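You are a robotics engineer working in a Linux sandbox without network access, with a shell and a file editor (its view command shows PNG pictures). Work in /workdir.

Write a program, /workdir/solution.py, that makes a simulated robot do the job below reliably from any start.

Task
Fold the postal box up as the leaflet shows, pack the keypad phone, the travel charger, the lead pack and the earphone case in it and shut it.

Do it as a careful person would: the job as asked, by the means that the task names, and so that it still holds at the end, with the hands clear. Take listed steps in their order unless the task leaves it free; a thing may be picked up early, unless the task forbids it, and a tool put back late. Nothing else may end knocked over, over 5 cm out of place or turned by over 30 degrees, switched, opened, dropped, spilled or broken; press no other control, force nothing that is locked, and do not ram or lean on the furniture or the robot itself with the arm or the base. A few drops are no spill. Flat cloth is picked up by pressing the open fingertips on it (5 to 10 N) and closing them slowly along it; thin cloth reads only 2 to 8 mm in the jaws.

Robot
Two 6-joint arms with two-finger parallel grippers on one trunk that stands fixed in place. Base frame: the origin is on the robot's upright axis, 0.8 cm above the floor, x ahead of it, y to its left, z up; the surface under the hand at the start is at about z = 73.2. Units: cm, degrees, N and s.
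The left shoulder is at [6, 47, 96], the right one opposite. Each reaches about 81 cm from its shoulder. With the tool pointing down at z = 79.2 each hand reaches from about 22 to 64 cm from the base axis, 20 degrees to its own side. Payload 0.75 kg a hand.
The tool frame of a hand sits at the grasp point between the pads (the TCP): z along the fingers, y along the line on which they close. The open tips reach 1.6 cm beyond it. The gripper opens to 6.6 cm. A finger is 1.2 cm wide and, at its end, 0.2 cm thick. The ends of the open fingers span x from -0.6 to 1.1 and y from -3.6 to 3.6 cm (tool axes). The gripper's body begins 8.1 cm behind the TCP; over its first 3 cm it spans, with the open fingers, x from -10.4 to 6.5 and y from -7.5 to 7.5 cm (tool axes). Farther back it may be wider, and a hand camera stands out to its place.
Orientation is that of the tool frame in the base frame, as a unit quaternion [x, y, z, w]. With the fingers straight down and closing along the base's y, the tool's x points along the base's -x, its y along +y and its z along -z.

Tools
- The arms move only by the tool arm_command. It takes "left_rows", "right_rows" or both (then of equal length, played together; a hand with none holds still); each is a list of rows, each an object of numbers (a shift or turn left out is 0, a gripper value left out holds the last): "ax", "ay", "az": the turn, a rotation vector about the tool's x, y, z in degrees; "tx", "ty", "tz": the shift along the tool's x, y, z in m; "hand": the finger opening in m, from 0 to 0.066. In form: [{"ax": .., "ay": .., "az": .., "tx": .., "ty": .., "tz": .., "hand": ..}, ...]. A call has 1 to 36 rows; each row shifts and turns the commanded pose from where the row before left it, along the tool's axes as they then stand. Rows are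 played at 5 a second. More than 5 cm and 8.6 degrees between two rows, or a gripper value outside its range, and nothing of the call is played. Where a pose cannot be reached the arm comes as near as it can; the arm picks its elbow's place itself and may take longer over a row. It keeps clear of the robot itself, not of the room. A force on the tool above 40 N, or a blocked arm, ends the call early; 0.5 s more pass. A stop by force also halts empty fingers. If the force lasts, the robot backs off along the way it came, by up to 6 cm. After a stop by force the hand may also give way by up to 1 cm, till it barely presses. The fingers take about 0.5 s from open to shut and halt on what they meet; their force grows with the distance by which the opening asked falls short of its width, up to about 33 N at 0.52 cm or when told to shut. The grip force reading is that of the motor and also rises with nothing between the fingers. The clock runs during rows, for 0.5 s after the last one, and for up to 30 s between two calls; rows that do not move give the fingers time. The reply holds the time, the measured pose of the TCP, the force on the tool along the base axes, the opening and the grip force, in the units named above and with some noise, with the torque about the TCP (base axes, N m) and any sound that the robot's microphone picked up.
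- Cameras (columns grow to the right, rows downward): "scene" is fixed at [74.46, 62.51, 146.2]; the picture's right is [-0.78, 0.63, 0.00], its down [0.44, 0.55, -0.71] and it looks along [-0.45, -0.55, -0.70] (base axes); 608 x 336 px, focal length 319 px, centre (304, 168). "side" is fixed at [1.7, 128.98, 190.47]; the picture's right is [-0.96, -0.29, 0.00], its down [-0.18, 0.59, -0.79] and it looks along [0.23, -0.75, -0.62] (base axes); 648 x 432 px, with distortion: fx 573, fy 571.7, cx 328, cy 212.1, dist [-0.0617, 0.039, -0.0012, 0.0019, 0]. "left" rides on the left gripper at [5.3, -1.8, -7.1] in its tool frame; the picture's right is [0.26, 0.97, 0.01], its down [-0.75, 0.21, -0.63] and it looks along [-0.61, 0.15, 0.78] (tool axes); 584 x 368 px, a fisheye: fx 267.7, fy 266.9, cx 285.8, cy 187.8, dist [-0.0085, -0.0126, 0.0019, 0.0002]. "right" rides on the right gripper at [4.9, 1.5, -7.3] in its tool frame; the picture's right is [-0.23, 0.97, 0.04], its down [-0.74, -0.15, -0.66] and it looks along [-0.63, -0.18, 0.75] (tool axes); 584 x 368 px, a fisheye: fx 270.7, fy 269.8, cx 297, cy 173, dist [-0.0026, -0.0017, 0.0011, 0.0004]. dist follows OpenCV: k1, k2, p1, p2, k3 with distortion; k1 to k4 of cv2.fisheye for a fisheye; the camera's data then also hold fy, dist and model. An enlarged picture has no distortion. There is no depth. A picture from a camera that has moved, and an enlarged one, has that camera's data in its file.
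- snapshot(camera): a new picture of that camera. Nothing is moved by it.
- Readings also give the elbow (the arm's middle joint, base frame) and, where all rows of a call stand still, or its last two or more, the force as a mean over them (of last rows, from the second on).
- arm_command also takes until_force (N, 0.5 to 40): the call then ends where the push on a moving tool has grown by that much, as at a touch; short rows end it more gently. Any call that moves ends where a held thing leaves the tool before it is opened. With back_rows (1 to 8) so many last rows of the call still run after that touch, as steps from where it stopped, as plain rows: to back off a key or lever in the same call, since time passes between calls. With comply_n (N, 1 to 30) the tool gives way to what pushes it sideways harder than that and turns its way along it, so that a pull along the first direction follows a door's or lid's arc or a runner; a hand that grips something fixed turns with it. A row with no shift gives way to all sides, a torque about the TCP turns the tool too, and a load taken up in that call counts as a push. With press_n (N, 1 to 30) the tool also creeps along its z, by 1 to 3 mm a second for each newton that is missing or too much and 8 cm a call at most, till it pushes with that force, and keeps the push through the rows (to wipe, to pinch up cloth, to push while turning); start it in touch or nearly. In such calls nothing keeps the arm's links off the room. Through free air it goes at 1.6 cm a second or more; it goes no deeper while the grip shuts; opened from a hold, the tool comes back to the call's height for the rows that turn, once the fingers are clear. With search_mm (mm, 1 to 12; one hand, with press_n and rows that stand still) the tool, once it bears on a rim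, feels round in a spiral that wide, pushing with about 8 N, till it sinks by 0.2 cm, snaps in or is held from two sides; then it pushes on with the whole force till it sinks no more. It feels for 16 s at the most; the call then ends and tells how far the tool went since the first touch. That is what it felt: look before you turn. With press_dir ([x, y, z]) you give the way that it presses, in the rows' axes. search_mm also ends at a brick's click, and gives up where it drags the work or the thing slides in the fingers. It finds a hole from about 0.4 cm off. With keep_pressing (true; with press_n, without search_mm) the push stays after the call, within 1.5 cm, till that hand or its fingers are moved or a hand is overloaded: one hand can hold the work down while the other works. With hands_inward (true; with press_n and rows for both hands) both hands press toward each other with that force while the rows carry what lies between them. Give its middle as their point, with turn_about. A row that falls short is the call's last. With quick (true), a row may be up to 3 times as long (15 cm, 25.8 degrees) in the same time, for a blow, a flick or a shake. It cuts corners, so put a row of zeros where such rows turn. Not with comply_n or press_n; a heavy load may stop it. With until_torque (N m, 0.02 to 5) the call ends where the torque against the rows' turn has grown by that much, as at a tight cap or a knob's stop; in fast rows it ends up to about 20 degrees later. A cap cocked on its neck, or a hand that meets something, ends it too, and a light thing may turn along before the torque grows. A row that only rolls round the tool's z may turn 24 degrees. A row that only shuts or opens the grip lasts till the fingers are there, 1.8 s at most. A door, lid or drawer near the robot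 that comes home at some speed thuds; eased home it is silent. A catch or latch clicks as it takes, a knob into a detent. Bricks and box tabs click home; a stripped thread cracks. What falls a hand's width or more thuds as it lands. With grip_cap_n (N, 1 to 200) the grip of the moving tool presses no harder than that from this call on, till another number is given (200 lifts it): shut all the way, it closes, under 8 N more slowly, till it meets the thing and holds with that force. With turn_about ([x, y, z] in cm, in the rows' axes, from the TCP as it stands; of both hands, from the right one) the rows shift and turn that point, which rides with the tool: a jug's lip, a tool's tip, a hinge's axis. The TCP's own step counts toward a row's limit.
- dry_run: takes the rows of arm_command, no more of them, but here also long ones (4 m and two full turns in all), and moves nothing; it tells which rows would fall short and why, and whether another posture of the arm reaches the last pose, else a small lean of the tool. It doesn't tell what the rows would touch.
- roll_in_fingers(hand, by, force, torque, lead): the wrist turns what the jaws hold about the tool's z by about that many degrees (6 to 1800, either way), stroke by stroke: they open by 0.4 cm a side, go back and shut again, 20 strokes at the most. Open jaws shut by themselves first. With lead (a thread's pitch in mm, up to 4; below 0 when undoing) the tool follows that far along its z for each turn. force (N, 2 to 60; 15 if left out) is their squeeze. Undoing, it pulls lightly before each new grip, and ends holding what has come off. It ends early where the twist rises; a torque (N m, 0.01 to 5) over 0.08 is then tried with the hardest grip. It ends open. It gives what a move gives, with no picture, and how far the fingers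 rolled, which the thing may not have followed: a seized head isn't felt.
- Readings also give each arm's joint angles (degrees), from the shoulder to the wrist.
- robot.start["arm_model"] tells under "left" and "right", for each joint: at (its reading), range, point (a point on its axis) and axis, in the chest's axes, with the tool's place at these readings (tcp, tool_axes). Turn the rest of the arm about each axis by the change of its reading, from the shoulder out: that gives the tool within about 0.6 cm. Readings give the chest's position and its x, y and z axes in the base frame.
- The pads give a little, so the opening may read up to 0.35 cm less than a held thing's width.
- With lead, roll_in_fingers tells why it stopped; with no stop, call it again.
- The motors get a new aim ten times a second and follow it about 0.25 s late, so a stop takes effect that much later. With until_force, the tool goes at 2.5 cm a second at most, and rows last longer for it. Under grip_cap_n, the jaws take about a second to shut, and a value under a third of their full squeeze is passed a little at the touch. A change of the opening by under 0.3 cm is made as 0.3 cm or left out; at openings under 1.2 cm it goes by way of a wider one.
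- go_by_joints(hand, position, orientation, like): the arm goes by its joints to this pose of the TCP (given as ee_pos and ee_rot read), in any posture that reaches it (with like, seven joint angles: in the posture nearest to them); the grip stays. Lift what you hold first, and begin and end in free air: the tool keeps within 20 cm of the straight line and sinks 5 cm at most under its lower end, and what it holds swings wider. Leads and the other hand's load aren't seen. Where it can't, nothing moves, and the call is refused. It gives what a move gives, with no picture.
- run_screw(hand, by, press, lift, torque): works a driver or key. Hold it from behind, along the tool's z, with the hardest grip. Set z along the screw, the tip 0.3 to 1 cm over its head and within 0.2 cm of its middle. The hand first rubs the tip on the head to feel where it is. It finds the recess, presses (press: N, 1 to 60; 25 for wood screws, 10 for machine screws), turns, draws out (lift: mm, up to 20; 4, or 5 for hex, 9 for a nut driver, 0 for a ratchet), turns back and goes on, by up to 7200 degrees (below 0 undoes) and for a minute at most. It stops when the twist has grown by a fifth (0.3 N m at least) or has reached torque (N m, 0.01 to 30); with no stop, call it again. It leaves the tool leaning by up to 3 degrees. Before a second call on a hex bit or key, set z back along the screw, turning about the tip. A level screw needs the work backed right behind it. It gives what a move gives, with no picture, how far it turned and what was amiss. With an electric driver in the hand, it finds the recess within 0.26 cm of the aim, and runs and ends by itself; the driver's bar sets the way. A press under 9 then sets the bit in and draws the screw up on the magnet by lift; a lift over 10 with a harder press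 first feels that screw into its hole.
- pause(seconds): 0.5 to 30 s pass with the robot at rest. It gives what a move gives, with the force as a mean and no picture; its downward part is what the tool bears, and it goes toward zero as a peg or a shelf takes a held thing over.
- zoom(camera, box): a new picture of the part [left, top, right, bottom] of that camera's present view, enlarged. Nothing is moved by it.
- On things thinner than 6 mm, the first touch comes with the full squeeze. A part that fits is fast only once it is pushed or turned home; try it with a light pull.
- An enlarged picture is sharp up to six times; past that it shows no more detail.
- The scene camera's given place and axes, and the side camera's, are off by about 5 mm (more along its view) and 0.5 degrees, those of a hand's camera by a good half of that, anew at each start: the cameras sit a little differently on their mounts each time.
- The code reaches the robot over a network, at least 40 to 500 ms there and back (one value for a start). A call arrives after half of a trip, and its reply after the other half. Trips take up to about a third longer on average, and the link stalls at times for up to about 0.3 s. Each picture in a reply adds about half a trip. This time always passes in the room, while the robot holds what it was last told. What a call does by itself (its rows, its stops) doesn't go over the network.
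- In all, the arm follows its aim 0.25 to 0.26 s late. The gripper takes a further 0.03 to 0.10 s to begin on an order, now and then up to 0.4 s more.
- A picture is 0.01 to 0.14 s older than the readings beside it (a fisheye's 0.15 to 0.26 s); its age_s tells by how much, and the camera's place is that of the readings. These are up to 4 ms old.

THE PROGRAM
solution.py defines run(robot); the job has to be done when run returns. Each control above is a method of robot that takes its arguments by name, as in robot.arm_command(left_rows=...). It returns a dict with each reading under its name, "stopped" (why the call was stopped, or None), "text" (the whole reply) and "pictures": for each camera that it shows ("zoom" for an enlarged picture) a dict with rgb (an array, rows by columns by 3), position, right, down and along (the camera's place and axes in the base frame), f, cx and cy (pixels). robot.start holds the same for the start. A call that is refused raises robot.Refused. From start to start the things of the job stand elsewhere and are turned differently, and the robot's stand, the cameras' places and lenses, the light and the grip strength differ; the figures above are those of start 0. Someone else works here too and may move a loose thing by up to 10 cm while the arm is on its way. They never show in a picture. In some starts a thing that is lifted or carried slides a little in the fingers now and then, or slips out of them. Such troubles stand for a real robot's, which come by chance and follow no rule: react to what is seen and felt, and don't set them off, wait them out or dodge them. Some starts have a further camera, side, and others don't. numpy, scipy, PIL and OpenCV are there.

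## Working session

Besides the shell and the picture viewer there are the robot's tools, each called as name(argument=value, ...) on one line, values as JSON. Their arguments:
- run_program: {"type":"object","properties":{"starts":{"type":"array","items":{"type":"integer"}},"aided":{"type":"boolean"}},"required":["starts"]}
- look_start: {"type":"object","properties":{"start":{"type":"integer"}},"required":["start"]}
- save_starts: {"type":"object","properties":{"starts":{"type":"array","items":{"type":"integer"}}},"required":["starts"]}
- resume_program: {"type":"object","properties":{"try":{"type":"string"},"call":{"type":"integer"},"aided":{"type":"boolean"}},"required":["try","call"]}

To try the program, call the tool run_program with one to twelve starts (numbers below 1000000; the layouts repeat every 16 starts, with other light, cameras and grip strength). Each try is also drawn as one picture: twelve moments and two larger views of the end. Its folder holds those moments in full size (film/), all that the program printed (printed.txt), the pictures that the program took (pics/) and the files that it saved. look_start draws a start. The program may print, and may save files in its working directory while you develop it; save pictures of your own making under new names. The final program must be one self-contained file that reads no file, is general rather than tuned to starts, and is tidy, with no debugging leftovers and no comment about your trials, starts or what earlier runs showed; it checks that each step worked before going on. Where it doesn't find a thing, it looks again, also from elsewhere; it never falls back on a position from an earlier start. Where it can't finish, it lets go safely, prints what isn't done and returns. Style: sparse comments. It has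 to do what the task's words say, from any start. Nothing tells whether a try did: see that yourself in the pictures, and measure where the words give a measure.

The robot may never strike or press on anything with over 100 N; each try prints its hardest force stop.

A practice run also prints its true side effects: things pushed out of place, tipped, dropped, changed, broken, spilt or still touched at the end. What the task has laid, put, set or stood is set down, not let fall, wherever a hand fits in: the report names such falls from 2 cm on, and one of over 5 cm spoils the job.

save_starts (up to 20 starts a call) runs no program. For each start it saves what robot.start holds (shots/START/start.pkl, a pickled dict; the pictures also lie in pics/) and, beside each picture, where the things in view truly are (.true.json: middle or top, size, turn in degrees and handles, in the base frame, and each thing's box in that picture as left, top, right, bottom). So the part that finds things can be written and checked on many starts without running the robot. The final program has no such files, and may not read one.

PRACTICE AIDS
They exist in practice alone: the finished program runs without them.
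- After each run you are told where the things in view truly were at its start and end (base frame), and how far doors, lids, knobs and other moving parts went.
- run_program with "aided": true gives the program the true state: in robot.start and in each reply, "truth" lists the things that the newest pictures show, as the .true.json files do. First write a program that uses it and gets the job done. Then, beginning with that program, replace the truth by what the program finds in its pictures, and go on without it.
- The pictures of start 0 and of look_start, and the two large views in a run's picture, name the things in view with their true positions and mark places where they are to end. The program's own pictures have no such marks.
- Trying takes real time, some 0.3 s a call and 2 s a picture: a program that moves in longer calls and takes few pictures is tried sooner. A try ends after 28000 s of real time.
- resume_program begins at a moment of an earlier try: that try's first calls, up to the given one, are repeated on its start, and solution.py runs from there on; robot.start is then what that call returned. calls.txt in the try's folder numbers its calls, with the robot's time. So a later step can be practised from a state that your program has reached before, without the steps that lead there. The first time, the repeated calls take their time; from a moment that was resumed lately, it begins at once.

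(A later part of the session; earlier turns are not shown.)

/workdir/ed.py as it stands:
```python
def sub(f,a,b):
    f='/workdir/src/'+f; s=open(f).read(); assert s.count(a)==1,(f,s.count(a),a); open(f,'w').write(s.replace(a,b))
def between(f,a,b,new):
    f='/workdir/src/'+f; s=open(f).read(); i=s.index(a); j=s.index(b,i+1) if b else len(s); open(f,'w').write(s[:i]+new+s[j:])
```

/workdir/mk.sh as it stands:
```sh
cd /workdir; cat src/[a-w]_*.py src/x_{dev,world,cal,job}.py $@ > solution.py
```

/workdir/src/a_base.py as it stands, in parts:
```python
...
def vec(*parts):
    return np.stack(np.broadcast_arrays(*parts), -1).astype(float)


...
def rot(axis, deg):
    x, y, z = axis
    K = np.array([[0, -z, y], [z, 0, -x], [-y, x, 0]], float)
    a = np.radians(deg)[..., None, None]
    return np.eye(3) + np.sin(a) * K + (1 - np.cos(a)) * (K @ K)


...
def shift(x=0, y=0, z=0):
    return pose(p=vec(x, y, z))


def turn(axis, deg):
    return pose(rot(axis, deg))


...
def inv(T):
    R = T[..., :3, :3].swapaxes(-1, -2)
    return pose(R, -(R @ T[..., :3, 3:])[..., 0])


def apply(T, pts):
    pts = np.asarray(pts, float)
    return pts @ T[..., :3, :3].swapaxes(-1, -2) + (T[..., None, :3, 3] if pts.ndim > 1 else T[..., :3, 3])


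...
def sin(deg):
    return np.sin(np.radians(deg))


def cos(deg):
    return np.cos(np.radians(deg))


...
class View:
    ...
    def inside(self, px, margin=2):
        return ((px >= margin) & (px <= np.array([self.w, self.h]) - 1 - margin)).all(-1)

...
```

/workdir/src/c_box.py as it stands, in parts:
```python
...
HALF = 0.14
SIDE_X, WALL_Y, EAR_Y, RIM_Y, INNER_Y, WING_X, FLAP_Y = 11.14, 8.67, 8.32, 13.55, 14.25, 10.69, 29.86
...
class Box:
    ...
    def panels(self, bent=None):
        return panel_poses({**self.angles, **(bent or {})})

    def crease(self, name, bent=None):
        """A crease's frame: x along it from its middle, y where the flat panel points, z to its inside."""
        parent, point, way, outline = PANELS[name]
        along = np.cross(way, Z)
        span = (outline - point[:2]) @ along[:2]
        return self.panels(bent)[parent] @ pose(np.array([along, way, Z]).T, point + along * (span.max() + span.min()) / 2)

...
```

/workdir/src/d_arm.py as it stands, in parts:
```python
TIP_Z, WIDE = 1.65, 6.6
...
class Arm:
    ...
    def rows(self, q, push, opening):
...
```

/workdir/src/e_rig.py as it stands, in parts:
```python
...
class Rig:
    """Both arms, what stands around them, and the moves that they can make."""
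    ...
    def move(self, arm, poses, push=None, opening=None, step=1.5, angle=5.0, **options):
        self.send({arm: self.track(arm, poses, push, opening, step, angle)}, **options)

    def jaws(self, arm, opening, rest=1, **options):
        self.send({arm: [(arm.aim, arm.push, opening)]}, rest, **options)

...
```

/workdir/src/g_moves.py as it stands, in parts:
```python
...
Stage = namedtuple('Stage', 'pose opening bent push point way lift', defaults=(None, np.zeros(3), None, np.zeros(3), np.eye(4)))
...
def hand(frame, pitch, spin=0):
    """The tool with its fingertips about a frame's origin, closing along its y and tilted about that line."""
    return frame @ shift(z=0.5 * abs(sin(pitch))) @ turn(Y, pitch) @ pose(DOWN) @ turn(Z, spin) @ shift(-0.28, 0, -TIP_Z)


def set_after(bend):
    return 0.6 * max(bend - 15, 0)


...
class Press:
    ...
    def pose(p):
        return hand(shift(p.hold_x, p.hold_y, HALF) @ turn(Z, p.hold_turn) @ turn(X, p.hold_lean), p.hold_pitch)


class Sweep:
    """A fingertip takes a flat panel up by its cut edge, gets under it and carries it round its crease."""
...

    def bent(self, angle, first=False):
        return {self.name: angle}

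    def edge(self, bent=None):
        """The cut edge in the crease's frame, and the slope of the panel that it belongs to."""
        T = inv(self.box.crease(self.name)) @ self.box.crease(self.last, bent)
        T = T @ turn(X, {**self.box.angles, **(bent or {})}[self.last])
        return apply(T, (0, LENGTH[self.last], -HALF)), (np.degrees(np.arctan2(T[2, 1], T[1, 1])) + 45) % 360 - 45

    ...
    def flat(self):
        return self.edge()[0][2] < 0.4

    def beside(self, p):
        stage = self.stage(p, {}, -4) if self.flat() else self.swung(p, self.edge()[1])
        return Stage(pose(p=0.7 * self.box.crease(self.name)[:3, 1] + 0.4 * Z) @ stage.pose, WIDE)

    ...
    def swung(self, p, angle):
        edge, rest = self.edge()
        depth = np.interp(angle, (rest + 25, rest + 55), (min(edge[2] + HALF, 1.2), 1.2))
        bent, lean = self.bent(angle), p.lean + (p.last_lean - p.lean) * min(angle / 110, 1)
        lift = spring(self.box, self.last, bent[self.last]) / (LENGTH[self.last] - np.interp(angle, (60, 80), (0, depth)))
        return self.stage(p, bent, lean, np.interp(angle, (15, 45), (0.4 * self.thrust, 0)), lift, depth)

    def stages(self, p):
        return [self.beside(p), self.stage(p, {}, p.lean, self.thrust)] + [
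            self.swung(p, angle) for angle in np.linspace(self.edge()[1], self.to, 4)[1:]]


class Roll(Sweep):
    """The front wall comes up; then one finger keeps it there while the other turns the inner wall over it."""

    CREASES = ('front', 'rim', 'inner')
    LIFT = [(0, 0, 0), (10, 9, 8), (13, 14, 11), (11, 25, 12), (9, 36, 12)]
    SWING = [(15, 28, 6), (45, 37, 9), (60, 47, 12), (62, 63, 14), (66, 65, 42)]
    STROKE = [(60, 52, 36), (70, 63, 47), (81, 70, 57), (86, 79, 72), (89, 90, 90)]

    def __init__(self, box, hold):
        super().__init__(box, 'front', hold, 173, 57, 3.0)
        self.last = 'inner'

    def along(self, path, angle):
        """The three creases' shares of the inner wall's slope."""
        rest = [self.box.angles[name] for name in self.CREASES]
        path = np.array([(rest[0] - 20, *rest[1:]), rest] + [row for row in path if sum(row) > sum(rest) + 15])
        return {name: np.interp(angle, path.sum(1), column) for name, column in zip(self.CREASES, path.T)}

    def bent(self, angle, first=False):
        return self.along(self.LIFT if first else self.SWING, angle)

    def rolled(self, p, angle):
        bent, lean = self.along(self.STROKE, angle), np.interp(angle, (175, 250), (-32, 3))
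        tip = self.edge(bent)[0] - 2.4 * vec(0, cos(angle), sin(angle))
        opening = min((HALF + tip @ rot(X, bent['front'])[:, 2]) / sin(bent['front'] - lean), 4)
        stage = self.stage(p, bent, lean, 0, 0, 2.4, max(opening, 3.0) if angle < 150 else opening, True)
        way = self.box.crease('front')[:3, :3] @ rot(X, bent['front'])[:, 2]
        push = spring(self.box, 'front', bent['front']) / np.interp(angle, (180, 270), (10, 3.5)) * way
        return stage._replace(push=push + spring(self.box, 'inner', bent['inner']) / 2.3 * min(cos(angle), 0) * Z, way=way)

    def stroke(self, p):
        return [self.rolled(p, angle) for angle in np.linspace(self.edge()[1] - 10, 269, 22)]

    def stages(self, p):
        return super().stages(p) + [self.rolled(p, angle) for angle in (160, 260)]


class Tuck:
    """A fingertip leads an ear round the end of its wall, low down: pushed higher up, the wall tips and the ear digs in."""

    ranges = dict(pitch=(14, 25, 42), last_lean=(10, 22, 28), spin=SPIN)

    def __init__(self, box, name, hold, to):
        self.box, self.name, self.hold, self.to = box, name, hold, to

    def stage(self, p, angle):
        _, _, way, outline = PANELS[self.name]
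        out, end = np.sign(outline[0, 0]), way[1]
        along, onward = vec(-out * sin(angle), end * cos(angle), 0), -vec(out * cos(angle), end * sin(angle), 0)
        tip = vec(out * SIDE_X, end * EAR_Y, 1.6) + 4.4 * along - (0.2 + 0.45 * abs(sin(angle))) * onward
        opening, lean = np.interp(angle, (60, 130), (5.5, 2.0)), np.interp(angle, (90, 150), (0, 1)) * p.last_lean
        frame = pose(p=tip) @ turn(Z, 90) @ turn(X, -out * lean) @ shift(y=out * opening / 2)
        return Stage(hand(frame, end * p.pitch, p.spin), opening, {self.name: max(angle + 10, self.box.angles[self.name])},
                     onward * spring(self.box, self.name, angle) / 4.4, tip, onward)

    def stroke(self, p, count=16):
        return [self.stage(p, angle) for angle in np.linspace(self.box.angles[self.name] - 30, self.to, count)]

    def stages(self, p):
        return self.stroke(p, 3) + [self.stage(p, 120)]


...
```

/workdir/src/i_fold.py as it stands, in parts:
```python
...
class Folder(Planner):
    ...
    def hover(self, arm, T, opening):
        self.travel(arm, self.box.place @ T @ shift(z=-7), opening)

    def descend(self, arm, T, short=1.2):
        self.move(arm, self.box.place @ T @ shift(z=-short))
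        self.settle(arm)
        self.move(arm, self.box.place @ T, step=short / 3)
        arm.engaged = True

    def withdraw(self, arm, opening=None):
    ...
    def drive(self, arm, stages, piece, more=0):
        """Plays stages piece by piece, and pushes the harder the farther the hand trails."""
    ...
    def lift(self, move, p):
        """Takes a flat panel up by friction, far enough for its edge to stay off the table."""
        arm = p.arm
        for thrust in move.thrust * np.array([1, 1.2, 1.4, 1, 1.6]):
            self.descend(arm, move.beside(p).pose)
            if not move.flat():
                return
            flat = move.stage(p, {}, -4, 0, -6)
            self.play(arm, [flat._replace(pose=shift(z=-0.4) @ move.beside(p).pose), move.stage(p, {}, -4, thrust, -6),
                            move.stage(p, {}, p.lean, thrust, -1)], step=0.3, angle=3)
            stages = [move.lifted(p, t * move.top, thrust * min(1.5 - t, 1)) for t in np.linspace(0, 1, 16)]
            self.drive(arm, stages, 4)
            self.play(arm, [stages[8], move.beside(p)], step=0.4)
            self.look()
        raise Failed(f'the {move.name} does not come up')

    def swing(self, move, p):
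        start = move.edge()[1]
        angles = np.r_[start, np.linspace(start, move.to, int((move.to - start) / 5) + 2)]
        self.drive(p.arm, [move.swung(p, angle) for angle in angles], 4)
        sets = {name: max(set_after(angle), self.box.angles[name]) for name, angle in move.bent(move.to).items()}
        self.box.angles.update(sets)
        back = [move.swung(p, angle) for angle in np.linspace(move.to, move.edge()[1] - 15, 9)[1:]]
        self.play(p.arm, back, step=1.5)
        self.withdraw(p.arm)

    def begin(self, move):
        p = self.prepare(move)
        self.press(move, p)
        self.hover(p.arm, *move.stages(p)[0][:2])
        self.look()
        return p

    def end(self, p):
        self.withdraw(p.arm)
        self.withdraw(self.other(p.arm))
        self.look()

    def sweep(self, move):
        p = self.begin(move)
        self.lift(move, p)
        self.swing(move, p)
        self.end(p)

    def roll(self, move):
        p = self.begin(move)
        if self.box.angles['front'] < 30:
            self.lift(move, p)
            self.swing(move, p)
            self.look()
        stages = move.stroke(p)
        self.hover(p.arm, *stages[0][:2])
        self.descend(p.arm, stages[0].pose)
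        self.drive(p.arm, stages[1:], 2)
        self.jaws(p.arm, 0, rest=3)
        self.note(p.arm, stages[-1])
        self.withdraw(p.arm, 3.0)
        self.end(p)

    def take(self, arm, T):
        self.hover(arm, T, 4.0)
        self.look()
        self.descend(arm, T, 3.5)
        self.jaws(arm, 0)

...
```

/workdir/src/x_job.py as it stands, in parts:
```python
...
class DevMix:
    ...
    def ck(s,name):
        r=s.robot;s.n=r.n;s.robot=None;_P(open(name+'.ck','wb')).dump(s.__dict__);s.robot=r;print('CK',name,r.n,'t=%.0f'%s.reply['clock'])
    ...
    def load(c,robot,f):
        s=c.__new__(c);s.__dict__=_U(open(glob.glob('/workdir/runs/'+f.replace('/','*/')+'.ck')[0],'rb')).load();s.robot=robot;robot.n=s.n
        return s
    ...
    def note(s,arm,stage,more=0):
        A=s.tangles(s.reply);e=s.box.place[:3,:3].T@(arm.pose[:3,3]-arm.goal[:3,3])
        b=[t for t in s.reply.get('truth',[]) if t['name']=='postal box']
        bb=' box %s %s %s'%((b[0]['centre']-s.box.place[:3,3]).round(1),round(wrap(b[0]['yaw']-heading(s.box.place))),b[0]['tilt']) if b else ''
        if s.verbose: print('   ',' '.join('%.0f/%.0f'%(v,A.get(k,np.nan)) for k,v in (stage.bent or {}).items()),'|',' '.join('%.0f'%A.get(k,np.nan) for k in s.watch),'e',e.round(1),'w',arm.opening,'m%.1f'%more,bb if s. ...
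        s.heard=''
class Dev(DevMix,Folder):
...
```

```bash
cd /workdir; grep -v "^ plan Carry" runs/039*/printed.txt | awk '/look|plan|CK/ || /1[5-7][0-9]\//' | cut -c1-125 | head -52
```

```text
 plan Sweep side+ along=-1.6 pitch=-12.8 lean=-22.3 last_lean=-12.2 spin=0.0 hx=-1.4 hy=-4.3 hturn=-176.8 hlean=-24.7 hpitch=
  look [  42.5    4.8 -170.2] 
  look [  42.9    5.3 -168.3] side+=5
  look [  43.1    5.5 -167.5] side+=15
    161/150 |  e [-0.1  0.7  0.7] w 6.6 m-1.8  
    171/161 |  e [-0.2  0.7  0.7] w 6.6 m-0.2  
    171/161 |  e [-0.2  0.7  0.6] w 6.6 m1.6  
    171/161 |  e [-0.2  0.7  0.6] w 6.6 m3.4  
  look [  43.3    5.4 -167.6] side+=90 back ear+=-40 front ear+=-40
 plan Sweep side- along=-2.5 pitch=-34.9 lean=-20.0 last_lean=-8.1 spin=180.0 hx=0.6 hy=1.5 hturn=105.3 hlean=14.7 hpitch=14.
  look [  43.3    5.4 -167.6] side+=90 back ear+=-40 front ear+=-40
  look [  39.8    5.2 -159.7] side+=90 front ear+=-40 back ear+=-40
 plan Sweep side- along=-1.6 pitch=-24.2 lean=-30.0 last_lean=-8.2 spin=180.0 hx=4.3 hy=2.0 hturn=-23.5 hlean=-20.2 hpitch=1.
  look [  39.8    5.1 -159.5] side+=90 back ear+=-40 front ear+=-40
  look [  39.7    5.  -159.8] side+=90 back ear+=-40 front ear+=-40
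  look [  39.7    4.9 -160. ] side-=19 side+=90 back ear+=-40 front ear+=-40
    166/144 |  e [-0.3  0.1  1.2] w 6.56 m-1.9  
    171/148 |  e [-0.2  0.2  1.3] w 6.56 m1.6  
    171/154 |  e [0.  0.1 0.9] w 6.6 m5.8  
    171/160 |  e [0.2 0.2 0.6] w 6.6 m8.8  
  look [  39.7    4.9 -160.2] side+=90 front ear-=-36 back ear+=-40 side-=88 front ear+=-40 back ear-=-36
CK a 114 t=185
 plan Tuck back ear+ pitch=26.3 last_lean=21.7 spin=0.0 hx=-3.5 hy=-1.6 hturn=-93.3 hlean=-2.7 hpitch=11.2 fault=0.0 score=0.
  look [  39.6    5.  -160.1] back ear+=-40 side-=88 front ear-=-36 side+=90 back ear-=-36
    173/164 | 83 88 e [ 0.2 -0.5  0.1] w 1.99 m-0.3  
  look [  39.6    5.  -160. ] back ear+=85 side-=88 front ear-=-36 side+=83
 plan Tuck back ear- pitch=38.7 last_lean=21.7 spin=0.0 hx=0.9 hy=-0.9 hturn=-6.4 hlean=2.4 hpitch=7.5 fault=9.7 score=9.8 ri
  look [  39.6    5.  -160.1] side+=83 back ear+=85 front ear+=-40 back ear-=-36
  look [  39.9   -2.5 -167.2] side+=83 back ear+=85 front ear+=-40 side-=88 back ear-=-36
 plan Tuck back ear- pitch=27.3 last_lean=21.5 spin=0.0 hx=0.5 hy=-2.3 hturn=-4.3 hlean=10.6 hpitch=10.0 fault=0.0 score=0.0 
  look [  39.7   -2.4 -167.1] back ear-=-36 side+=83 side-=88 back ear+=85 front ear+=-40
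    173/164 | 83 82 e [-0.4  0.1  0.3] w 2.0 m-0.3  
  look [  39.7   -2.4 -167.3] back ear-=84 side+=83 front ear+=-40 side-=82
 plan Tuck front ear+ pitch=14.3 last_lean=19.8 spin=0.0 hx=-1.7 hy=6.0 hturn=-181.6 hlean=7.6 hpitch=6.6 fault=0.2 score=0.5
  look [  39.7   -2.4 -167.3] back ear-=84 front ear+=-40 side-=82 back ear+=85 side+=83
    173/172 | 80 82 e [1.1 0.3 0.3] w 1.97 m-0.1  
  look [  39.7   -2.4 -167. ] back ear-=84 front ear+=89 side-=82 back ear+=85 side+=79
 plan Tuck front ear- pitch=25.2 last_lean=19.9 spin=180.0 hx=2.5 hy=2.2 hturn=8.0 hlean=-0.9 hpitch=11.9 fault=0.0 score=0.1
  look [  39.7   -2.4 -167.2] front ear-=-36 back ear+=85 side+=79 front ear+=89 back ear-=84 side-=82
    173/160 | 79 76 e [-0.5 -0.1  0.2] w 1.99 m-0.1  
  look [  39.7   -2.5 -167.1] back ear+=85 front ear-=82 side+=79 front ear+=89 back ear-=84 side-=76
CK b 204 t=362
 plan Roll front along=3.2 pitch=8.3 lean=-29.9 last_lean=-12.1 spin=0.0 hx=2.6 hy=2.7 hturn=76.7 hlean=3.9 hpitch=18.1 fault
  look [  39.6   -2.6 -167.1] back ear+=85 side+=79 front ear-=82 front ear+=89 back ear-=84 side-=76
  look [  39.6   -2.7 -167.5] rim=9 front=2 back ear+=85 side+=79 front ear-=82 front ear+=89 back ear-=84 side-=76
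  look [  39.5   -2.8 -167.8] back ear+=85 inner=2 side+=76 rim=11 front ear+=89 back ear-=84 front ear-=82 front=53 side-=72
  look [  39.6   -3.1 -168.1] inner=3 rim=13 back ear+=85 front ear-=101 front=94 side+=69 side-=68 back ear-=84 front ear+=1
CK c 265 t=458
```

```bash
cd /workdir && python - <<'EOF'
from ed import *
between('g_moves.py','class Roll(Sweep):','class Tuck:','''class Roll(Sweep):
    """One finger bends the inner wall, draws the front wall up by it and turns it over; the other backs the front wall."""

    CREASES = ('front', 'rim', 'inner')
    LIFT = [(10, 9, 8), (13, 14, 11), (11, 25, 12), (9, 38, 12)]
    STROKE = [(7, 25, 10), (8, 45, 13), (12, 62, 13), (87, 66, 13), (88, 85, 14), (88, 90, 45), (89, 90, 90)]

    def __init__(self, box, hold):
        super().__init__(box, 'front', hold, 269, 59, 3.0)
        self.last = 'inner'
        del self.ranges['last_lean']

    def bent(self, angle, path=LIFT):
        """The three creases' shares of the inner wall's slope."""
        rest = [self.box.angles[name] for name in self.CREASES]
        path = np.maximum([rest] + path, rest)
        return {name: np.interp(angle, path.sum(1), column) for name, column in zip(self.CREASES, path.T)}

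    def swung(self, p, angle):
        bent, lean = self.bent(angle, self.STROKE), np.interp(angle, (60, 100, 160, 185, 250), (-22, -18, -32, -27, 3))
        depth = np.interp(angle, (60, 105), (min(self.edge()[0][2] - 0.1, 1.6), 2.2))
        tip = self.edge(bent)[0] - depth * vec(0, cos(max(angle, 90)), sin(max(angle, 90)))
        backing = (HALF + tip @ rot(X, bent['front'])[:, 2]) / sin(bent['front'] - lean)
        opening = np.interp(angle, (60, 125, 150, 170), (0, 4.2, 4.2, backing))
        stage = self.stage(p, bent, lean, 0, 0, depth, opening, True)
        way = self.box.crease('front')[:3, :3] @ rot(X, np.clip(angle, 70, 90))[:, 2]
        inward, down = (np.interp(angle, (12, 35, 90, 170, 200, 269), row) for row in ((0, 3.5, 3.5, 1.5, 2, 4.5), (0, 0, 0, 4, 4.5, 0)))
        return stage._replace(push=inward * way - down * Z, way=way)

    def stages(self, p):
        return super().stages(p) + [self.swung(p, 160)]


''')
sub('g_moves.py','''0.4 * Z) @ stage.pose, WIDE)''','''0.4 * Z) @ stage.pose, stage.opening)''')
sub('g_moves.py','''        return [self.beside(p), self.stage(p, {}, p.lean, self.thrust)] + [
''','''        return [self.beside(p)] + [self.stage(p, {}, p.lean, self.thrust)] * int(self.flat()) + [
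''')
between('i_fold.py','    def roll(','    def take(','''    def roll(self, move):
        p = self.begin(move)
        self.lift(move, p)
        self.ck('r')
        self.curl(move, p)

    def curl(self, move, p):
        self.drive(p.arm, move.stroke(p), 3)
        self.jaws(p.arm, 0, rest=3)
        self.note(p.arm, move.stroke(p)[-1])
        self.withdraw(p.arm, 3.0)
        self.end(p)

''')
between('i_fold.py','        start = move.edge()[1]','        sets = ','''        self.drive(p.arm, move.stroke(p), 4)
''')
sub('i_fold.py','''            self.descend(arm, move.beside(p).pose)
''','''            self.move(arm, self.box.place @ move.beside(p).pose @ shift(z=-2), opening=move.beside(p).opening)
            self.descend(arm, move.beside(p).pose)
''')
sub('g_moves.py','''    def stages(self, p):
        return [self.beside(p)]''','''    def stroke(self, p):
        rest = self.edge()[1]
        return [self.swung(p, angle) for angle in np.r_[rest, np.linspace(rest, self.to, int((self.to - rest) / 5) + 2)]]

    def stages(self, p):
        return [self.beside(p)]''')
EOF
cat > /tmp/m.py <<'EOF'
def main(robot):
    J=Dev.load(robot,'039/b')
    for n in ('side+','side-'): J.sweep(Sweep(J.box,n,base,97))
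    J.ck('b');J.focus=((0,-12,3),13);J.watch=('side+','side-','front ear+','front ear-')
    J.roll(Roll(J.box,base));J.ck('c')
EOF
bash mk.sh /tmp/m.py
```

```text
(no output)
```

resume_program(try="039_start6", call=204, aided=true)

```text
start 6: the program ran to its end; ended at 470 s after 58 calls; force stops 0; side effects: post box is still touched; post box inner is still touched; picture: runs/040_start6/film.png
truly, at the start (base frame, cm): postal box middle [42.6, 4.8, 75.0], turned -170.0 degrees; keypad phone middle [28.9, 32.0, 75.7], turned 128.0 degrees; postal box inside top [42.6, 4.6, 75.1], turned -170.0 degrees; travel charger middle [50.0, 32.9, 75.8], turned 174.0 degrees; lead pack middle [46.4, -41.3, 75.8], turned -123.0 degrees; earphone case middle [38.7, -36.0, 75.8], turned -59.0 degrees; postal box right front ear middle [27.2, 13.6, 75.0], turned to -0.0 degrees (shut 90.0, open 0.0); postal box right lid wing middle [33.9, -19.1, 75.0], turned to 0.0 degrees (shut 90.0, open 0.0); postal box right side middle [29.1, 2.5, 75.0], turned to 0.0 degrees (shut 90.0, open 0.0); postal box right back ear middle [31.0, -8.4, 75.0], turned to 0.0 degrees (shut 90.0, open 0.0); postal box front wall middle [40.7, 15.7, 75.0], turned to -0.0 degrees (shut 90.0, open 0.0); postal box wall top middle [40.2, 18.5, 75.0], turned to -0.0 degrees (shut 90.0, open 0.0); postal box lid middle [46.2, -16.6, 75.0], turned to 0.0 degrees (shut 90.0, open 0.0); postal box inner wall middle [39.7, 21.2, 75.0], turned to -0.0 degrees (shut 90.0, open 0.0); postal box back wall middle [44.4, -6.2, 75.0], turned to -0.0 degrees (shut 90.0, open 0.0); postal box lid flap middle [48.0, -26.6, 75.0], turned to 0.0 degrees (shut 90.0, open 0.0)
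truly, at the end (base frame, cm): postal box middle [39.5, -2.7, 75.0], turned -167.0 degrees; keypad phone middle [28.9, 32.0, 75.7], turned 128.0 degrees; postal box inside top [39.5, -2.9, 75.1], turned -167.0 degrees; travel charger middle [50.0, 32.9, 75.8], turned 174.0 degrees; lead pack middle [46.4, -41.3, 75.8], turned -123.0 degrees; earphone case middle [35.6, -39.0, 75.8], turned -61.0 degrees; postal box inner wall middle [35.8, 13.5, 75.0], turned to -0.0 degrees (shut 90.0, open 0.0); postal box wall top middle [36.4, 10.8, 75.0], turned to 0.0 degrees (shut 90.0, open 0.0); postal box front wall middle [37.0, 8.1, 75.0], turned to 0.4 degrees (shut 90.0, open 0.0); postal box right back ear middle [33.3, -13.0, 77.4], turned to 84.7 degrees (shut 90.0, open 0.0); postal box right side middle [28.7, -5.2, 77.4], turned to 91.3 degrees (shut 90.0, open 0.0); postal box back wall middle [42.0, -13.6, 75.0], turned to 0.0 degrees (shut 90.0, open 0.0); postal box left front ear middle [45.6, 7.6, 77.5], turned to 81.9 degrees (shut 90.0, open 0.0); postal box right front ear middle [29.7, 3.6, 77.4], turned to 88.6 degrees (shut 90.0, open 0.0); postal box left back ear middle [49.7, -9.3, 77.5], turned to 83.9 degrees (shut 90.0, open 0.0); postal box left side middle [50.4, -0.2, 77.4], turned to 89.2 degrees (shut 90.0, open 0.0)
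truly, parts that move: postal box right front ear turns from 90 (shut) to 0 (open) degrees: -0 at the start, -78.9 to 172 on the way, 88.6 at the end; postal box right lid wing turns from 90 (shut) to 0 (open) degrees: 0 at the start, 0 to 0 on the way, 0 at the end; postal box right side turns from 90 (shut) to 0 (open) degrees: 0 at the start, 0 to 161.2 on the way, 91.3 at the end; postal box right back ear turns from 90 (shut) to 0 (open) degrees: 0 at the start, -78.9 to 163.8 on the way, 84.7 at the end; postal box front wall turns from 90 (shut) to 0 (open) degrees: -0 at the start, -0 to 0.4 on the way, 0.4 at the end; postal box wall top turns from 90 (shut) to 0 (open) degrees: -0 at the start, -0 to -0 on the way, 0 at the end; postal box lid turns from 90 (shut) to 0 (open) degrees: 0 at the start, 0 to 0 on the way, -0 at the end; postal box inner wall turns from 90 (shut) to 0 (open) degrees: -0 at the start, -0 to -0 on the way, -0 at the end
 plan Sweep side+ along=-1.0 pitch=11.8 lean=-29.0 last_lean=-12.3 spin=0.0 hx=-4.7 hy=-1.4 hturn=61.8 hlean=-2.5 hpitch=-14.4 fault=0.0 score=0.2 right
  look [  39.6   -2.5 -167.2] side-=76 front ear-=82 side+=79 back ear-=84 front ear+=89 back ear+=85
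    88/91 | 91 76 e [-0.2  0.1  0.4] w 6.6 m0.0  
    97/92 | 92 76 e [ 0.2 -0.   0.4] w 6.6 m-0.2  
    97/92 | 92 76 e [ 0.2 -0.   0.4] w 6.6 m0.1  
    97/92 | 92 76 e [ 0.2 -0.1  0.4] w 6.6 m0.3  
    64/91 | 91 76 e [-0.1  0.1  0.2] w 6.59 m0.0  
  look [  39.6   -2.4 -167.2] front ear-=82 side-=76 side+=91 front ear+=89 back ear-=84 back ear+=85
 plan Sweep side- along=-1.5 pitch=-24.8 lean=-30.4 last_lean=-8.0 spin=180.0 hx=1.2 hy=1.9 hturn=-69.8 hlean=-0.1 hpitch=-25.3 fault=0.0 score=0.2 left
  look [  39.6   -2.4 -167.1] back ear+=85 front ear-=82 side+=91 side-=76 back ear-=84 front ear+=89
    85/90 | 91 90 e [ 0.3 -0.2 -0.1] w 6.59 m0.0  
    97/92 | 91 92 e [-0.3 -0.3  0. ] w 6.6 m-0.2  
    97/92 | 91 92 e [-0.3 -0.3  0. ] w 6.6 m-0.0  
    97/92 | 91 92 e [-0.3 -0.4  0.1] w 6.6 m0.2  
    61/89 | 91 89 e [ 0.1 -0.2  0.3] w 6.57 m0.0  
  look [  39.6   -2.5 -167.1] front ear-=82 back ear+=85 side-=89 back ear-=84 side+=91 front ear+=89
CK b 250 t=443
 plan Roll front along=0.9 pitch=11.0 lean=-30.9 spin=0.0 hx=3.8 hy=2.1 hturn=62.0 hlean=0.4 hpitch=18.9 fault=0.0 score=0.1 left
  look [  39.5   -2.7 -167. ] back ear+=85 side+=91 front ear+=89 front ear-=82 back ear-=84 side-=89
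     | 91 89 89 82 e [ 0.2  0.2 -0.1] w 6.6 m0.0  
Traceback (most recent call last):
  File "solution.py", line 905, in lift
    stages = [move.lifted(p, t * move.top, thrust * min(1.5 - t, 1)) for t in np.linspace(0, 1, 16)]
              ~~~~~~~~~~~^^^^^^^^^^^^^^^^^^^^^^^^^^^^^^^^^^^^^^^^^^^
  File "solution.py", line 692, in lifted
    return self.stage(p, self.bent(angle, True), p.lean + 0.7 * max(angle - 30, 0), thrust, min(angle / 8, 1) * 0.9 * self.thrust, 0.1)
                         ~~~~~~~~~^^^^^^^^^^^^^
  File "solution.py", line 725, in bent
    path = np.maximum([rest] + path, rest)
                      ~~~~~~~^~~~~~
TypeError: can only concatenate list (not "bool") to list
```

```bash
cd /workdir && python - <<'EOF'
from ed import *
sub('g_moves.py','self.bent(angle, True)','self.bent(angle)')
sub('g_moves.py','def bent(self, angle, first=False):','def bent(self, angle):')
EOF
cat > fake.py <<'EOF'
# offline smoke test: python fake.py START  (ideal arms, no contacts)
import sys,pickle,os,numpy as np,traceback
os.makedirs('/tmp/fk',exist_ok=True);os.chdir('/tmp/fk')
sys.path.insert(0,'/workdir');import solution as S
class Fake:
    class Refused(Exception): pass
    def __init__(s,st): s.start=pickle.load(open(f'/workdir/shots/{st}/start.pkl','rb'));s.n=0
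def send(self,tracks,rest=0,**o):
    for arm,track in tracks.items():
        for step in track:
            for row in arm.rows(*step): assert np.isfinite(list(row.values())).all()
        arm.q=arm.aim;arm.opening=arm.asked
S.Rig.send=send
cnt=[0]
def look(s):
    cnt[0]+=1
    for k,v in getattr(s,'lastbent',{}).items(): s.box.angles[k]=max(s.box.angles[k],S.set_after(v))
def note(s,arm,stage,more=0):
    b=s.__dict__.setdefault('lastbent',{})
    for k,v in (stage.bent or {}).items(): b[k]=max(b.get(k,0),v)
S.Dev.look=look;S.DevMix.note=note;S.DevMix.ck=lambda s,n:None
try: S.main(Fake(int(sys.argv[1])))
except Exception: traceback.print_exc(limit=-3)
EOF
cat > /tmp/m.py <<'EOF'
def main(robot):
    J=Dev.load(robot,'040/b');J.focus=((0,-12,3),13);J.watch=('side+','side-','front ear+','front ear-')
    J.roll(Roll(J.box,base));J.ck('c')
EOF
bash mk.sh /tmp/m.py; python fake.py 6
```

```text
 plan Roll front along=0.9 pitch=11.0 lean=-30.9 spin=0.0 hx=3.8 hy=2.1 hturn=62.0 hlean=0.4 hpitch=18.9 fault=0.0 score=0.1 left
```

resume_program(try="040_start6", call=250, aided=true)

```text
start 6: the program ran to its end; ended at 483 s after 20 calls; force stops 0; side effects: post box is still touched; picture: runs/041_start6/film.png
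truly, at the start (base frame, cm): postal box middle [42.6, 4.8, 75.0], turned -170.0 degrees; keypad phone middle [28.9, 32.0, 75.7], turned 128.0 degrees; postal box inside top [42.6, 4.6, 75.1], turned -170.0 degrees; travel charger middle [50.0, 32.9, 75.8], turned 174.0 degrees; lead pack middle [46.4, -41.3, 75.8], turned -123.0 degrees; earphone case middle [38.7, -36.0, 75.8], turned -59.0 degrees; postal box right front ear middle [27.2, 13.6, 75.0], turned to -0.0 degrees (shut 90.0, open 0.0); postal box right lid wing middle [33.9, -19.1, 75.0], turned to 0.0 degrees (shut 90.0, open 0.0); postal box right side middle [29.1, 2.5, 75.0], turned to 0.0 degrees (shut 90.0, open 0.0); postal box right back ear middle [31.0, -8.4, 75.0], turned to 0.0 degrees (shut 90.0, open 0.0); postal box front wall middle [40.7, 15.7, 75.0], turned to -0.0 degrees (shut 90.0, open 0.0); postal box wall top middle [40.2, 18.5, 75.0], turned to -0.0 degrees (shut 90.0, open 0.0); postal box lid middle [46.2, -16.6, 75.0], turned to 0.0 degrees (shut 90.0, open 0.0); postal box inner wall middle [39.7, 21.2, 75.0], turned to -0.0 degrees (shut 90.0, open 0.0); postal box back wall middle [44.4, -6.2, 75.0], turned to -0.0 degrees (shut 90.0, open 0.0); postal box lid flap middle [48.0, -26.6, 75.0], turned to 0.0 degrees (shut 90.0, open 0.0)
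truly, at the end (base frame, cm): postal box middle [39.1, -2.6, 75.0], turned -166.0 degrees; keypad phone middle [28.9, 32.0, 75.7], turned 128.0 degrees; postal box inside top [39.2, -2.7, 75.1], turned -166.0 degrees; travel charger middle [50.0, 32.9, 75.8], turned 174.0 degrees; lead pack middle [46.4, -41.3, 75.8], turned -123.0 degrees; earphone case middle [35.3, -39.2, 75.8], turned -61.0 degrees; postal box inner wall middle [35.0, 13.5, 75.7], turned to 0.8 degrees (shut 90.0, open 0.0); postal box right back ear middle [33.2, -13.0, 77.4], turned to 84.6 degrees (shut 90.0, open 0.0); postal box right side middle [28.4, -5.3, 77.4], turned to 91.3 degrees (shut 90.0, open 0.0); postal box wall top middle [35.7, 10.9, 75.1], turned to 13.7 degrees (shut 90.0, open 0.0); postal box back wall middle [41.9, -13.3, 75.0], turned to 0.0 degrees (shut 90.0, open 0.0); postal box front wall middle [36.4, 8.2, 75.0], turned to 0.0 degrees (shut 90.0, open 0.0); postal box right front ear middle [29.1, 3.5, 77.4], turned to 88.6 degrees (shut 90.0, open 0.0); postal box left front ear middle [45.0, 8.0, 77.5], turned to 81.8 degrees (shut 90.0, open 0.0); postal box left back ear middle [49.5, -8.8, 77.5], turned to 83.8 degrees (shut 90.0, open 0.0); postal box left side middle [50.0, 0.2, 77.4], turned to 89.2 degrees (shut 90.0, open 0.0)
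truly, parts that move: postal box right front ear turns from 90 (shut) to 0 (open) degrees: -0 at the start, -0 to 88.7 on the way, 88.6 at the end; postal box right lid wing turns from 90 (shut) to 0 (open) degrees: 0 at the start, 0 to 0 on the way, 0 at the end; postal box right side turns from 90 (shut) to 0 (open) degrees: 0 at the start, 0 to 92 on the way, 91.3 at the end; postal box right back ear turns from 90 (shut) to 0 (open) degrees: 0 at the start, 0 to 84.7 on the way, 84.6 at the end; postal box front wall turns from 90 (shut) to 0 (open) degrees: -0 at the start, -0 to 13.8 on the way, 0 at the end; postal box wall top turns from 90 (shut) to 0 (open) degrees: -0 at the start, -0 to 29.9 on the way, 13.7 at the end; postal box lid turns from 90 (shut) to 0 (open) degrees: 0 at the start, 0 to 0 on the way, -0 at the end; postal box inner wall turns from 90 (shut) to 0 (open) degrees: -0 at the start, -0 to 14.4 on the way, 0.8 at the end
 plan Roll front along=0.9 pitch=11.0 lean=-30.9 spin=0.0 hx=3.8 hy=2.1 hturn=62.0 hlean=0.4 hpitch=18.9 fault=0.0 score=0.1 left
  look [  39.5   -2.7 -167. ] back ear+=85 side+=91 front ear-=82 front ear+=89 back ear-=84 side-=89
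     | 91 89 89 82 e [ 0.3  0.2 -0.1] w 6.6 m0.0  
    4/5 4/3 3/3 | 91 89 89 82 e [ 0.2  0.2 -0.1] w 6.6 m0.0  
    10/10 9/9 8/8 | 91 89 89 82 e [ 0.1  0.2 -0. ] w 6.6 m0.2  
    12/14 20/13 12/12 | 91 89 89 82 e [ 0.1  0.1 -0.1] w 6.6 m-0.1  
    9/11 38/30 12/14 | 91 89 89 82 e [ 0.2  0.1 -0. ] w 6.6 m-0.0  
     | 91 89 89 82 e [ 0.1  0.  -0. ] w 6.57 m0.0  
  look [  39.5   -2.8 -167.3] rim=14 back ear+=85 side+=91 front ear-=82 front ear+=89 back ear-=84 side-=89
Traceback (most recent call last):
  File "solution.py", line 838, in descend
    self.move(arm, self.box.place @ T @ shift(z=-short))
    ~~~~~~~~~^^^^^^^^^^^^^^^^^^^^^^^^^^^^^^^^^^^^^^^^^^^
  File "solution.py", line 516, in move
    self.send({arm: self.track(arm, poses, push, opening, step, angle)}, **options)
    ~~~~~~~~~^^^^^^^^^^^^^^^^^^^^^^^^^^^^^^^^^^^^^^^^^^^^^^^^^^^^^^^^^^^^^^^^^^^^^^
  File "solution.py", line 499, in send
    raise Failed('a move ended early: ' + trouble)
<run_path>.Failed: a move ended early: stopped in row 1 (left hand): the held thing left the tool; the commanded pose is now the measured one
```

```bash
cd /workdir && python - <<'EOF'
from ed import *
sub('i_fold.py','''            self.move(arm, self.box.place @ move.beside(p).pose @ shift(z=-2), opening=move.beside(p).opening)
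            self.descend(arm, move.beside(p).pose)
            if not move.flat():
                return
''','''            if not move.flat():
                return
            self.descend(arm, move.beside(p).pose)
''')
sub('i_fold.py','''        self.drive(p.arm, move.stroke(p), 4)
''','''        self.descend(p.arm, move.beside(p).pose)
        self.drive(p.arm, move.stroke(p), 4)
''')
sub('i_fold.py','''        self.drive(p.arm, move.stroke(p), 3)
''','''        self.withdraw(p.arm)
        self.hover(p.arm, *move.beside(p)[:2])
        self.descend(p.arm, move.beside(p).pose)
        self.drive(p.arm, move.stroke(p), 3)
''')
EOF
bash mk.sh /tmp/m.py; python fake.py 6
```

```text
 plan Roll front along=0.9 pitch=11.0 lean=-30.9 spin=0.0 hx=3.8 hy=2.1 hturn=62.0 hlean=0.4 hpitch=18.9 fault=0.0 score=0.1 left
```

resume_program(try="040_start6", call=250, aided=true)

```text
start 6: the program ran to its end; ended at 522 s after 46 calls; force stops 0; side effects: none; picture: runs/042_start6/film.png
truly, at the start (base frame, cm): postal box middle [42.6, 4.8, 75.0], turned -170.0 degrees; keypad phone middle [28.9, 32.0, 75.7], turned 128.0 degrees; postal box inside top [42.6, 4.6, 75.1], turned -170.0 degrees; travel charger middle [50.0, 32.9, 75.8], turned 174.0 degrees; lead pack middle [46.4, -41.3, 75.8], turned -123.0 degrees; earphone case middle [38.7, -36.0, 75.8], turned -59.0 degrees; postal box right front ear middle [27.2, 13.6, 75.0], turned to -0.0 degrees (shut 90.0, open 0.0); postal box right lid wing middle [33.9, -19.1, 75.0], turned to 0.0 degrees (shut 90.0, open 0.0); postal box right side middle [29.1, 2.5, 75.0], turned to 0.0 degrees (shut 90.0, open 0.0); postal box right back ear middle [31.0, -8.4, 75.0], turned to 0.0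 degrees (shut 90.0, open 0.0); postal box front wall middle [40.7, 15.7, 75.0], turned to -0.0 degrees (shut 90.0, open 0.0); postal box wall top middle [40.2, 18.5, 75.0], turned to -0.0 degrees (shut 90.0, open 0.0); postal box lid middle [46.2, -16.6, 75.0], turned to 0.0 degrees (shut 90.0, open 0.0); postal box inner wall middle [39.7, 21.2, 75.0], turned to -0.0 degrees (shut 90.0, open 0.0); postal box back wall middle [44.4, -6.2, 75.0], turned to -0.0 degrees (shut 90.0, open 0.0); postal box lid flap middle [48.0, -26.6, 75.0], turned to 0.0 degrees (shut 90.0, open 0.0)
truly, at the end (base frame, cm): postal box middle [39.5, -2.8, 75.0], turned -168.0 degrees; keypad phone middle [28.9, 32.0, 75.7], turned 128.0 degrees; postal box inside top [39.6, -3.0, 75.1], turned -168.0 degrees; travel charger middle [50.0, 32.9, 75.8], turned 174.0 degrees; lead pack middle [46.4, -41.3, 75.8], turned -123.0 degrees; earphone case middle [35.3, -39.1, 75.8], turned -61.0 degrees; postal box right back ear middle [33.2, -13.0, 77.4], turned to 84.7 degrees (shut 90.0, open 0.0); postal box inner wall middle [36.6, 10.3, 78.8], turned to 0.5 degrees (shut 90.0, open 0.0); postal box right side middle [28.7, -5.2, 77.4], turned to 90.6 degrees (shut 90.0, open 0.0); postal box left front ear middle [45.8, 7.5, 77.5], turned to 82.0 degrees (shut 90.0, open 0.0); postal box front wall middle [37.2, 8.0, 75.3], turned to 8.6 degrees (shut 90.0, open 0.0); postal box wall top middle [36.6, 10.4, 76.1], turned to 82.2 degrees (shut 90.0, open 0.0); postal box back wall middle [41.9, -13.7, 75.0], turned to -0.0 degrees (shut 90.0, open 0.0); postal box right front ear middle [29.7, 3.6, 77.4], turned to 88.7 degrees (shut 90.0, open 0.0); postal box left side middle [50.5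, -0.4, 77.4], turned to 88.7 degrees (shut 90.0, open 0.0); postal box left back ear middle [49.6, -9.4, 77.5], turned to 83.9 degrees (shut 90.0, open 0.0)
truly, parts that move: postal box right front ear turns from 90 (shut) to 0 (open) degrees: -0 at the start, -0 to 101.1 on the way, 88.7 at the end; postal box right lid wing turns from 90 (shut) to 0 (open) degrees: 0 at the start, 0 to 0 on the way, 0 at the end; postal box right side turns from 90 (shut) to 0 (open) degrees: 0 at the start, 0 to 91.4 on the way, 90.6 at the end; postal box right back ear turns from 90 (shut) to 0 (open) degrees: 0 at the start, 0 to 84.7 on the way, 84.7 at the end; postal box front wall turns from 90 (shut) to 0 (open) degrees: -0 at the start, -0 to 23.3 on the way, 8.6 at the end; postal box wall top turns from 90 (shut) to 0 (open) degrees: -0 at the start, -0 to 141 on the way, 82.2 at the end; postal box lid turns from 90 (shut) to 0 (open) degrees: 0 at the start, 0 to 0 on the way, -0 at the end; postal box inner wall turns from 90 (shut) to 0 (open) degrees: -0 at the start, -0 to 14.4 on the way, 0.5 at the end
 plan Roll front along=0.9 pitch=11.0 lean=-30.9 spin=0.0 hx=3.8 hy=2.1 hturn=62.0 hlean=0.4 hpitch=18.9 fault=0.0 score=0.1 left
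  look [  39.5   -2.7 -167.1] back ear+=85 side+=91 front ear+=89 front ear-=82 back ear-=84 side-=89
     | 91 89 89 82 e [ 0.2  0.2 -0.1] w 6.6 m0.0  
    4/4 4/3 3/2 | 91 89 89 82 e [ 0.2  0.1 -0.2] w 6.6 m0.0  
    10/9 9/9 8/8 | 91 89 89 82 e [ 0.1  0.1 -0.2] w 6.6 m0.4  
    12/14 20/15 12/14 | 91 89 89 82 e [0.1 0.2 0.1] w 6.6 m0.6  
    9/10 38/34 12/14 | 91 89 89 82 e [0.1 0.2 0.1] w 6.6 m0.1  
     | 91 89 89 82 e [ 0.1 -0.  -0.1] w 6.57 m0.0  
  look [  39.5   -2.8 -167.3] rim=15 back ear+=85 side+=91 front ear-=82 front ear+=89 back ear-=84 side-=89
CK r 265 t=478
    1/0 17/17 2/1 | 91 89 89 82 e [ 0.1  0.  -0.4] w 0.0 m0.0  
    5/2 23/29 8/7 | 91 89 89 82 e [ 0.1  0.3 -0. ] w 0.0 m0.2  
    7/6 32/35 11/10 | 91 89 89 82 e [0.1 0.2 0. ] w 0.0 m-0.3  
    8/8 44/47 13/12 | 91 89 89 82 e [0.1 0.3 0.3] w 0.35 m-0.8  
    11/6 56/63 13/13 | 91 89 89 82 e [0.1 0.3 0.2] w 1.29 m-1.6  
    20/6 62/74 13/12 | 91 89 89 82 e [ 0.1 -0.1 -0.2] w 2.21 m-2.2  
    34/14 63/80 13/12 | 91 89 89 82 e [ 0.1 -0.3 -0.4] w 3.17 m-2.0  
    48/23 64/86 13/11 | 91 89 89 82 e [-0.  -0.4 -0.5] w 4.11 m-1.4  
    62/9 65/83 13/5 | 91 89 89 82 e [ 0.1 -0.3 -0.5] w 4.19 m-0.6  
    76/12 65/109 13/8 | 91 89 89 82 e [ 0.1 -0.4 -0.6] w 3.92 m-0.1  
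    87/17 69/128 13/8 | 91 89 93 93 e [ 0.1 -0.6 -0.8] w 3.4 m0.6  
    88/14 83/136 14/8 | 91 89 96 95 e [ 0.1 -0.2 -0.5] w 3.39 m1.7  
    88/13 87/138 25/8 | 91 89 97 96 e [ 0.1  0.1 -0.4] w 3.14 m2.1  
    88/13 89/139 38/7 | 91 89 98 97 e [ 0.3  0.5 -0.1] w 2.88 m2.0  
    88/12 90/140 51/7 | 91 89 101 99 e [ 0.3  0.7 -0. ] w 2.34 m1.1  
    88/11 90/141 66/7 | 91 89 95 95 e [0.5 0.9 0. ] w 2.05 m0.0  
    89/9 90/82 80/0 | 91 89 89 82 e [0.8 1.  0. ] w 1.34 m-1.4  
    89/9 90/82 90/0 | 91 89 89 82 e [ 0.4  0.6 -0.1] w 1.04 m-2.8  
    89/9 90/82 90/0 | 91 89 89 82 e [ 0.4  0.5 -0.2] w 0.0 m0.0  
  look [  39.5   -2.8 -167.6] back ear+=85 side+=91 front ear-=82 front=9 rim=82 front ear+=89 side-=89 back ear-=84
CK c 296 t=521
```

```bash
cd /workdir && python - <<'EOF'
from ed import *
between('g_moves.py','class Roll(Sweep):','class Tuck:','''class Hem(Sweep):
    """The back of the shut fingers pushes the inner wall over, so that it stays square to the front wall."""

    CREASES = ('front', 'rim', 'inner')
    PATH = [(9, 9, 8), (12, 14, 11), (10, 25, 12), (9, 45, 13), (12, 65, 13), (25, 85, 12), (25, 140, 8)]

    def __init__(self, box, hold, to):
        super().__init__(box, 'front', hold, to, 59, 3.0)
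        self.last = 'inner'
        self.ranges['last_lean'] = (-28, -20, -12)

    def bent(self, angle):
        """The three creases' shares of the inner wall's slope."""
        rest = [self.box.angles[name] for name in self.CREASES]
        path = np.maximum([rest] + self.PATH, rest)
        return {name: np.interp(angle, path.sum(1), column) for name, column in zip(self.CREASES, path.T)}

    def swung(self, p, angle):
        depth = np.interp(angle, (60, 100), (min(self.edge()[0][2] - 0.1, 1.5), 1.5))
        thrust, lift = (np.interp(angle, (12, 35, 90, 170), row) for row in ((0, 2.5, 0.3, 0), (0, 1.5, 2.5, 4)))
        return self.stage(p, self.bent(angle), p.last_lean, thrust, lift, depth, 0, True)


class Roll(Sweep):
    """One finger raises the front wall and backs it while the other turns the inner wall down inside."""

    def __init__(self, box, hold):
        super().__init__(box, 'front', hold, 89)
        self.ranges['last_lean'] = (-42, -37, -34)

    def rolled(self, p, curl):
        bent, lean = {'front': 90, 'rim': min(curl, 90), 'inner': max(curl - 90, 0)}, np.interp(curl, (70, 90, 155), (-35, -25, 3))
        crease = self.box.crease('front')
        tip = apply(inv(crease) @ self.box.panels(bent)['inner'], (0, -INNER_Y - 2.1, -HALF)) + vec(p.along, 0, 0)
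        opening = (HALF - np.min(tip[..., 1])) / cos(lean)
        inward, down = (np.interp(curl, (70, 100, 140, 180), row) for row in ((4, 0.5, 2.5, 5), (0, 5, 4, 0)))
        return Stage(hand(crease @ pose(p=tip) @ turn(X, lean) @ shift(y=opening / 2), p.pitch, p.spin), opening, bent,
                     crease[:3, :3] @ (0, -inward, -down), apply(crease, tip), -crease[:3, 1])

    def stroke(self, p):
        stages = super().stroke(p)
        closing = [self.stage(p, self.bent(self.to), p.last_lean, 0, 4, 1.2, opening) for opening in (5.9, 5.2, 4.5)]
        return stages + closing + [self.rolled(p, curl) for curl in np.linspace(70, 180, 18)]

    def stages(self, p):
        return super().stages(p) + [self.rolled(p, 170)]


''')
between('i_fold.py','    def roll(','    def take(','''    def roll(self, move):
        p = self.begin(move)
        self.lift(move, p)
        self.descend(p.arm, move.beside(p).pose)
        self.drive(p.arm, move.stroke(p), 3)
        self.jaws(p.arm, 0, rest=3)
        self.note(p.arm, move.stroke(p)[-1])
        self.withdraw(p.arm, 3.0)
        self.end(p)

''')
sub('i_fold.py','''        self.descend(p.arm, move.beside(p).pose)
        self.drive(p.arm, move.stroke(p), 4)
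''','''        if move.beside(p).opening != p.arm.asked:
            self.withdraw(p.arm)
            self.hover(p.arm, *move.beside(p)[:2])
        self.descend(p.arm, move.beside(p).pose)
        self.drive(p.arm, move.stroke(p), 4)
''')
EOF
cat > /tmp/m.py <<'EOF'
def main(robot):
    J=Dev.load(robot,'040/b');J.focus=((0,-12,3),13);J.watch=('side+','side-','front ear+','front ear-');J.verbose=0
    J.sweep(Hem(J.box,base,165));J.ck('c');J.verbose=1
    J.roll(Roll(J.box,base));J.ck('d')
EOF
bash mk.sh /tmp/m.py; python fake.py 6
```

```text
 plan Hem front along=0.2 pitch=4.7 lean=-30.3 last_lean=-21.4 spin=0.0 hx=1.6 hy=1.1 hturn=15.5 hlean=-2.3 hpitch=1.3 fault=0.0 score=0.0 left
 plan Roll front along=0.3 pitch=10.0 lean=-28.7 last_lean=-36.4 spin=0.0 hx=2.8 hy=5.0 hturn=5.3 hlean=-0.3 hpitch=2.6 fault=0.5 score=0.6 left
```

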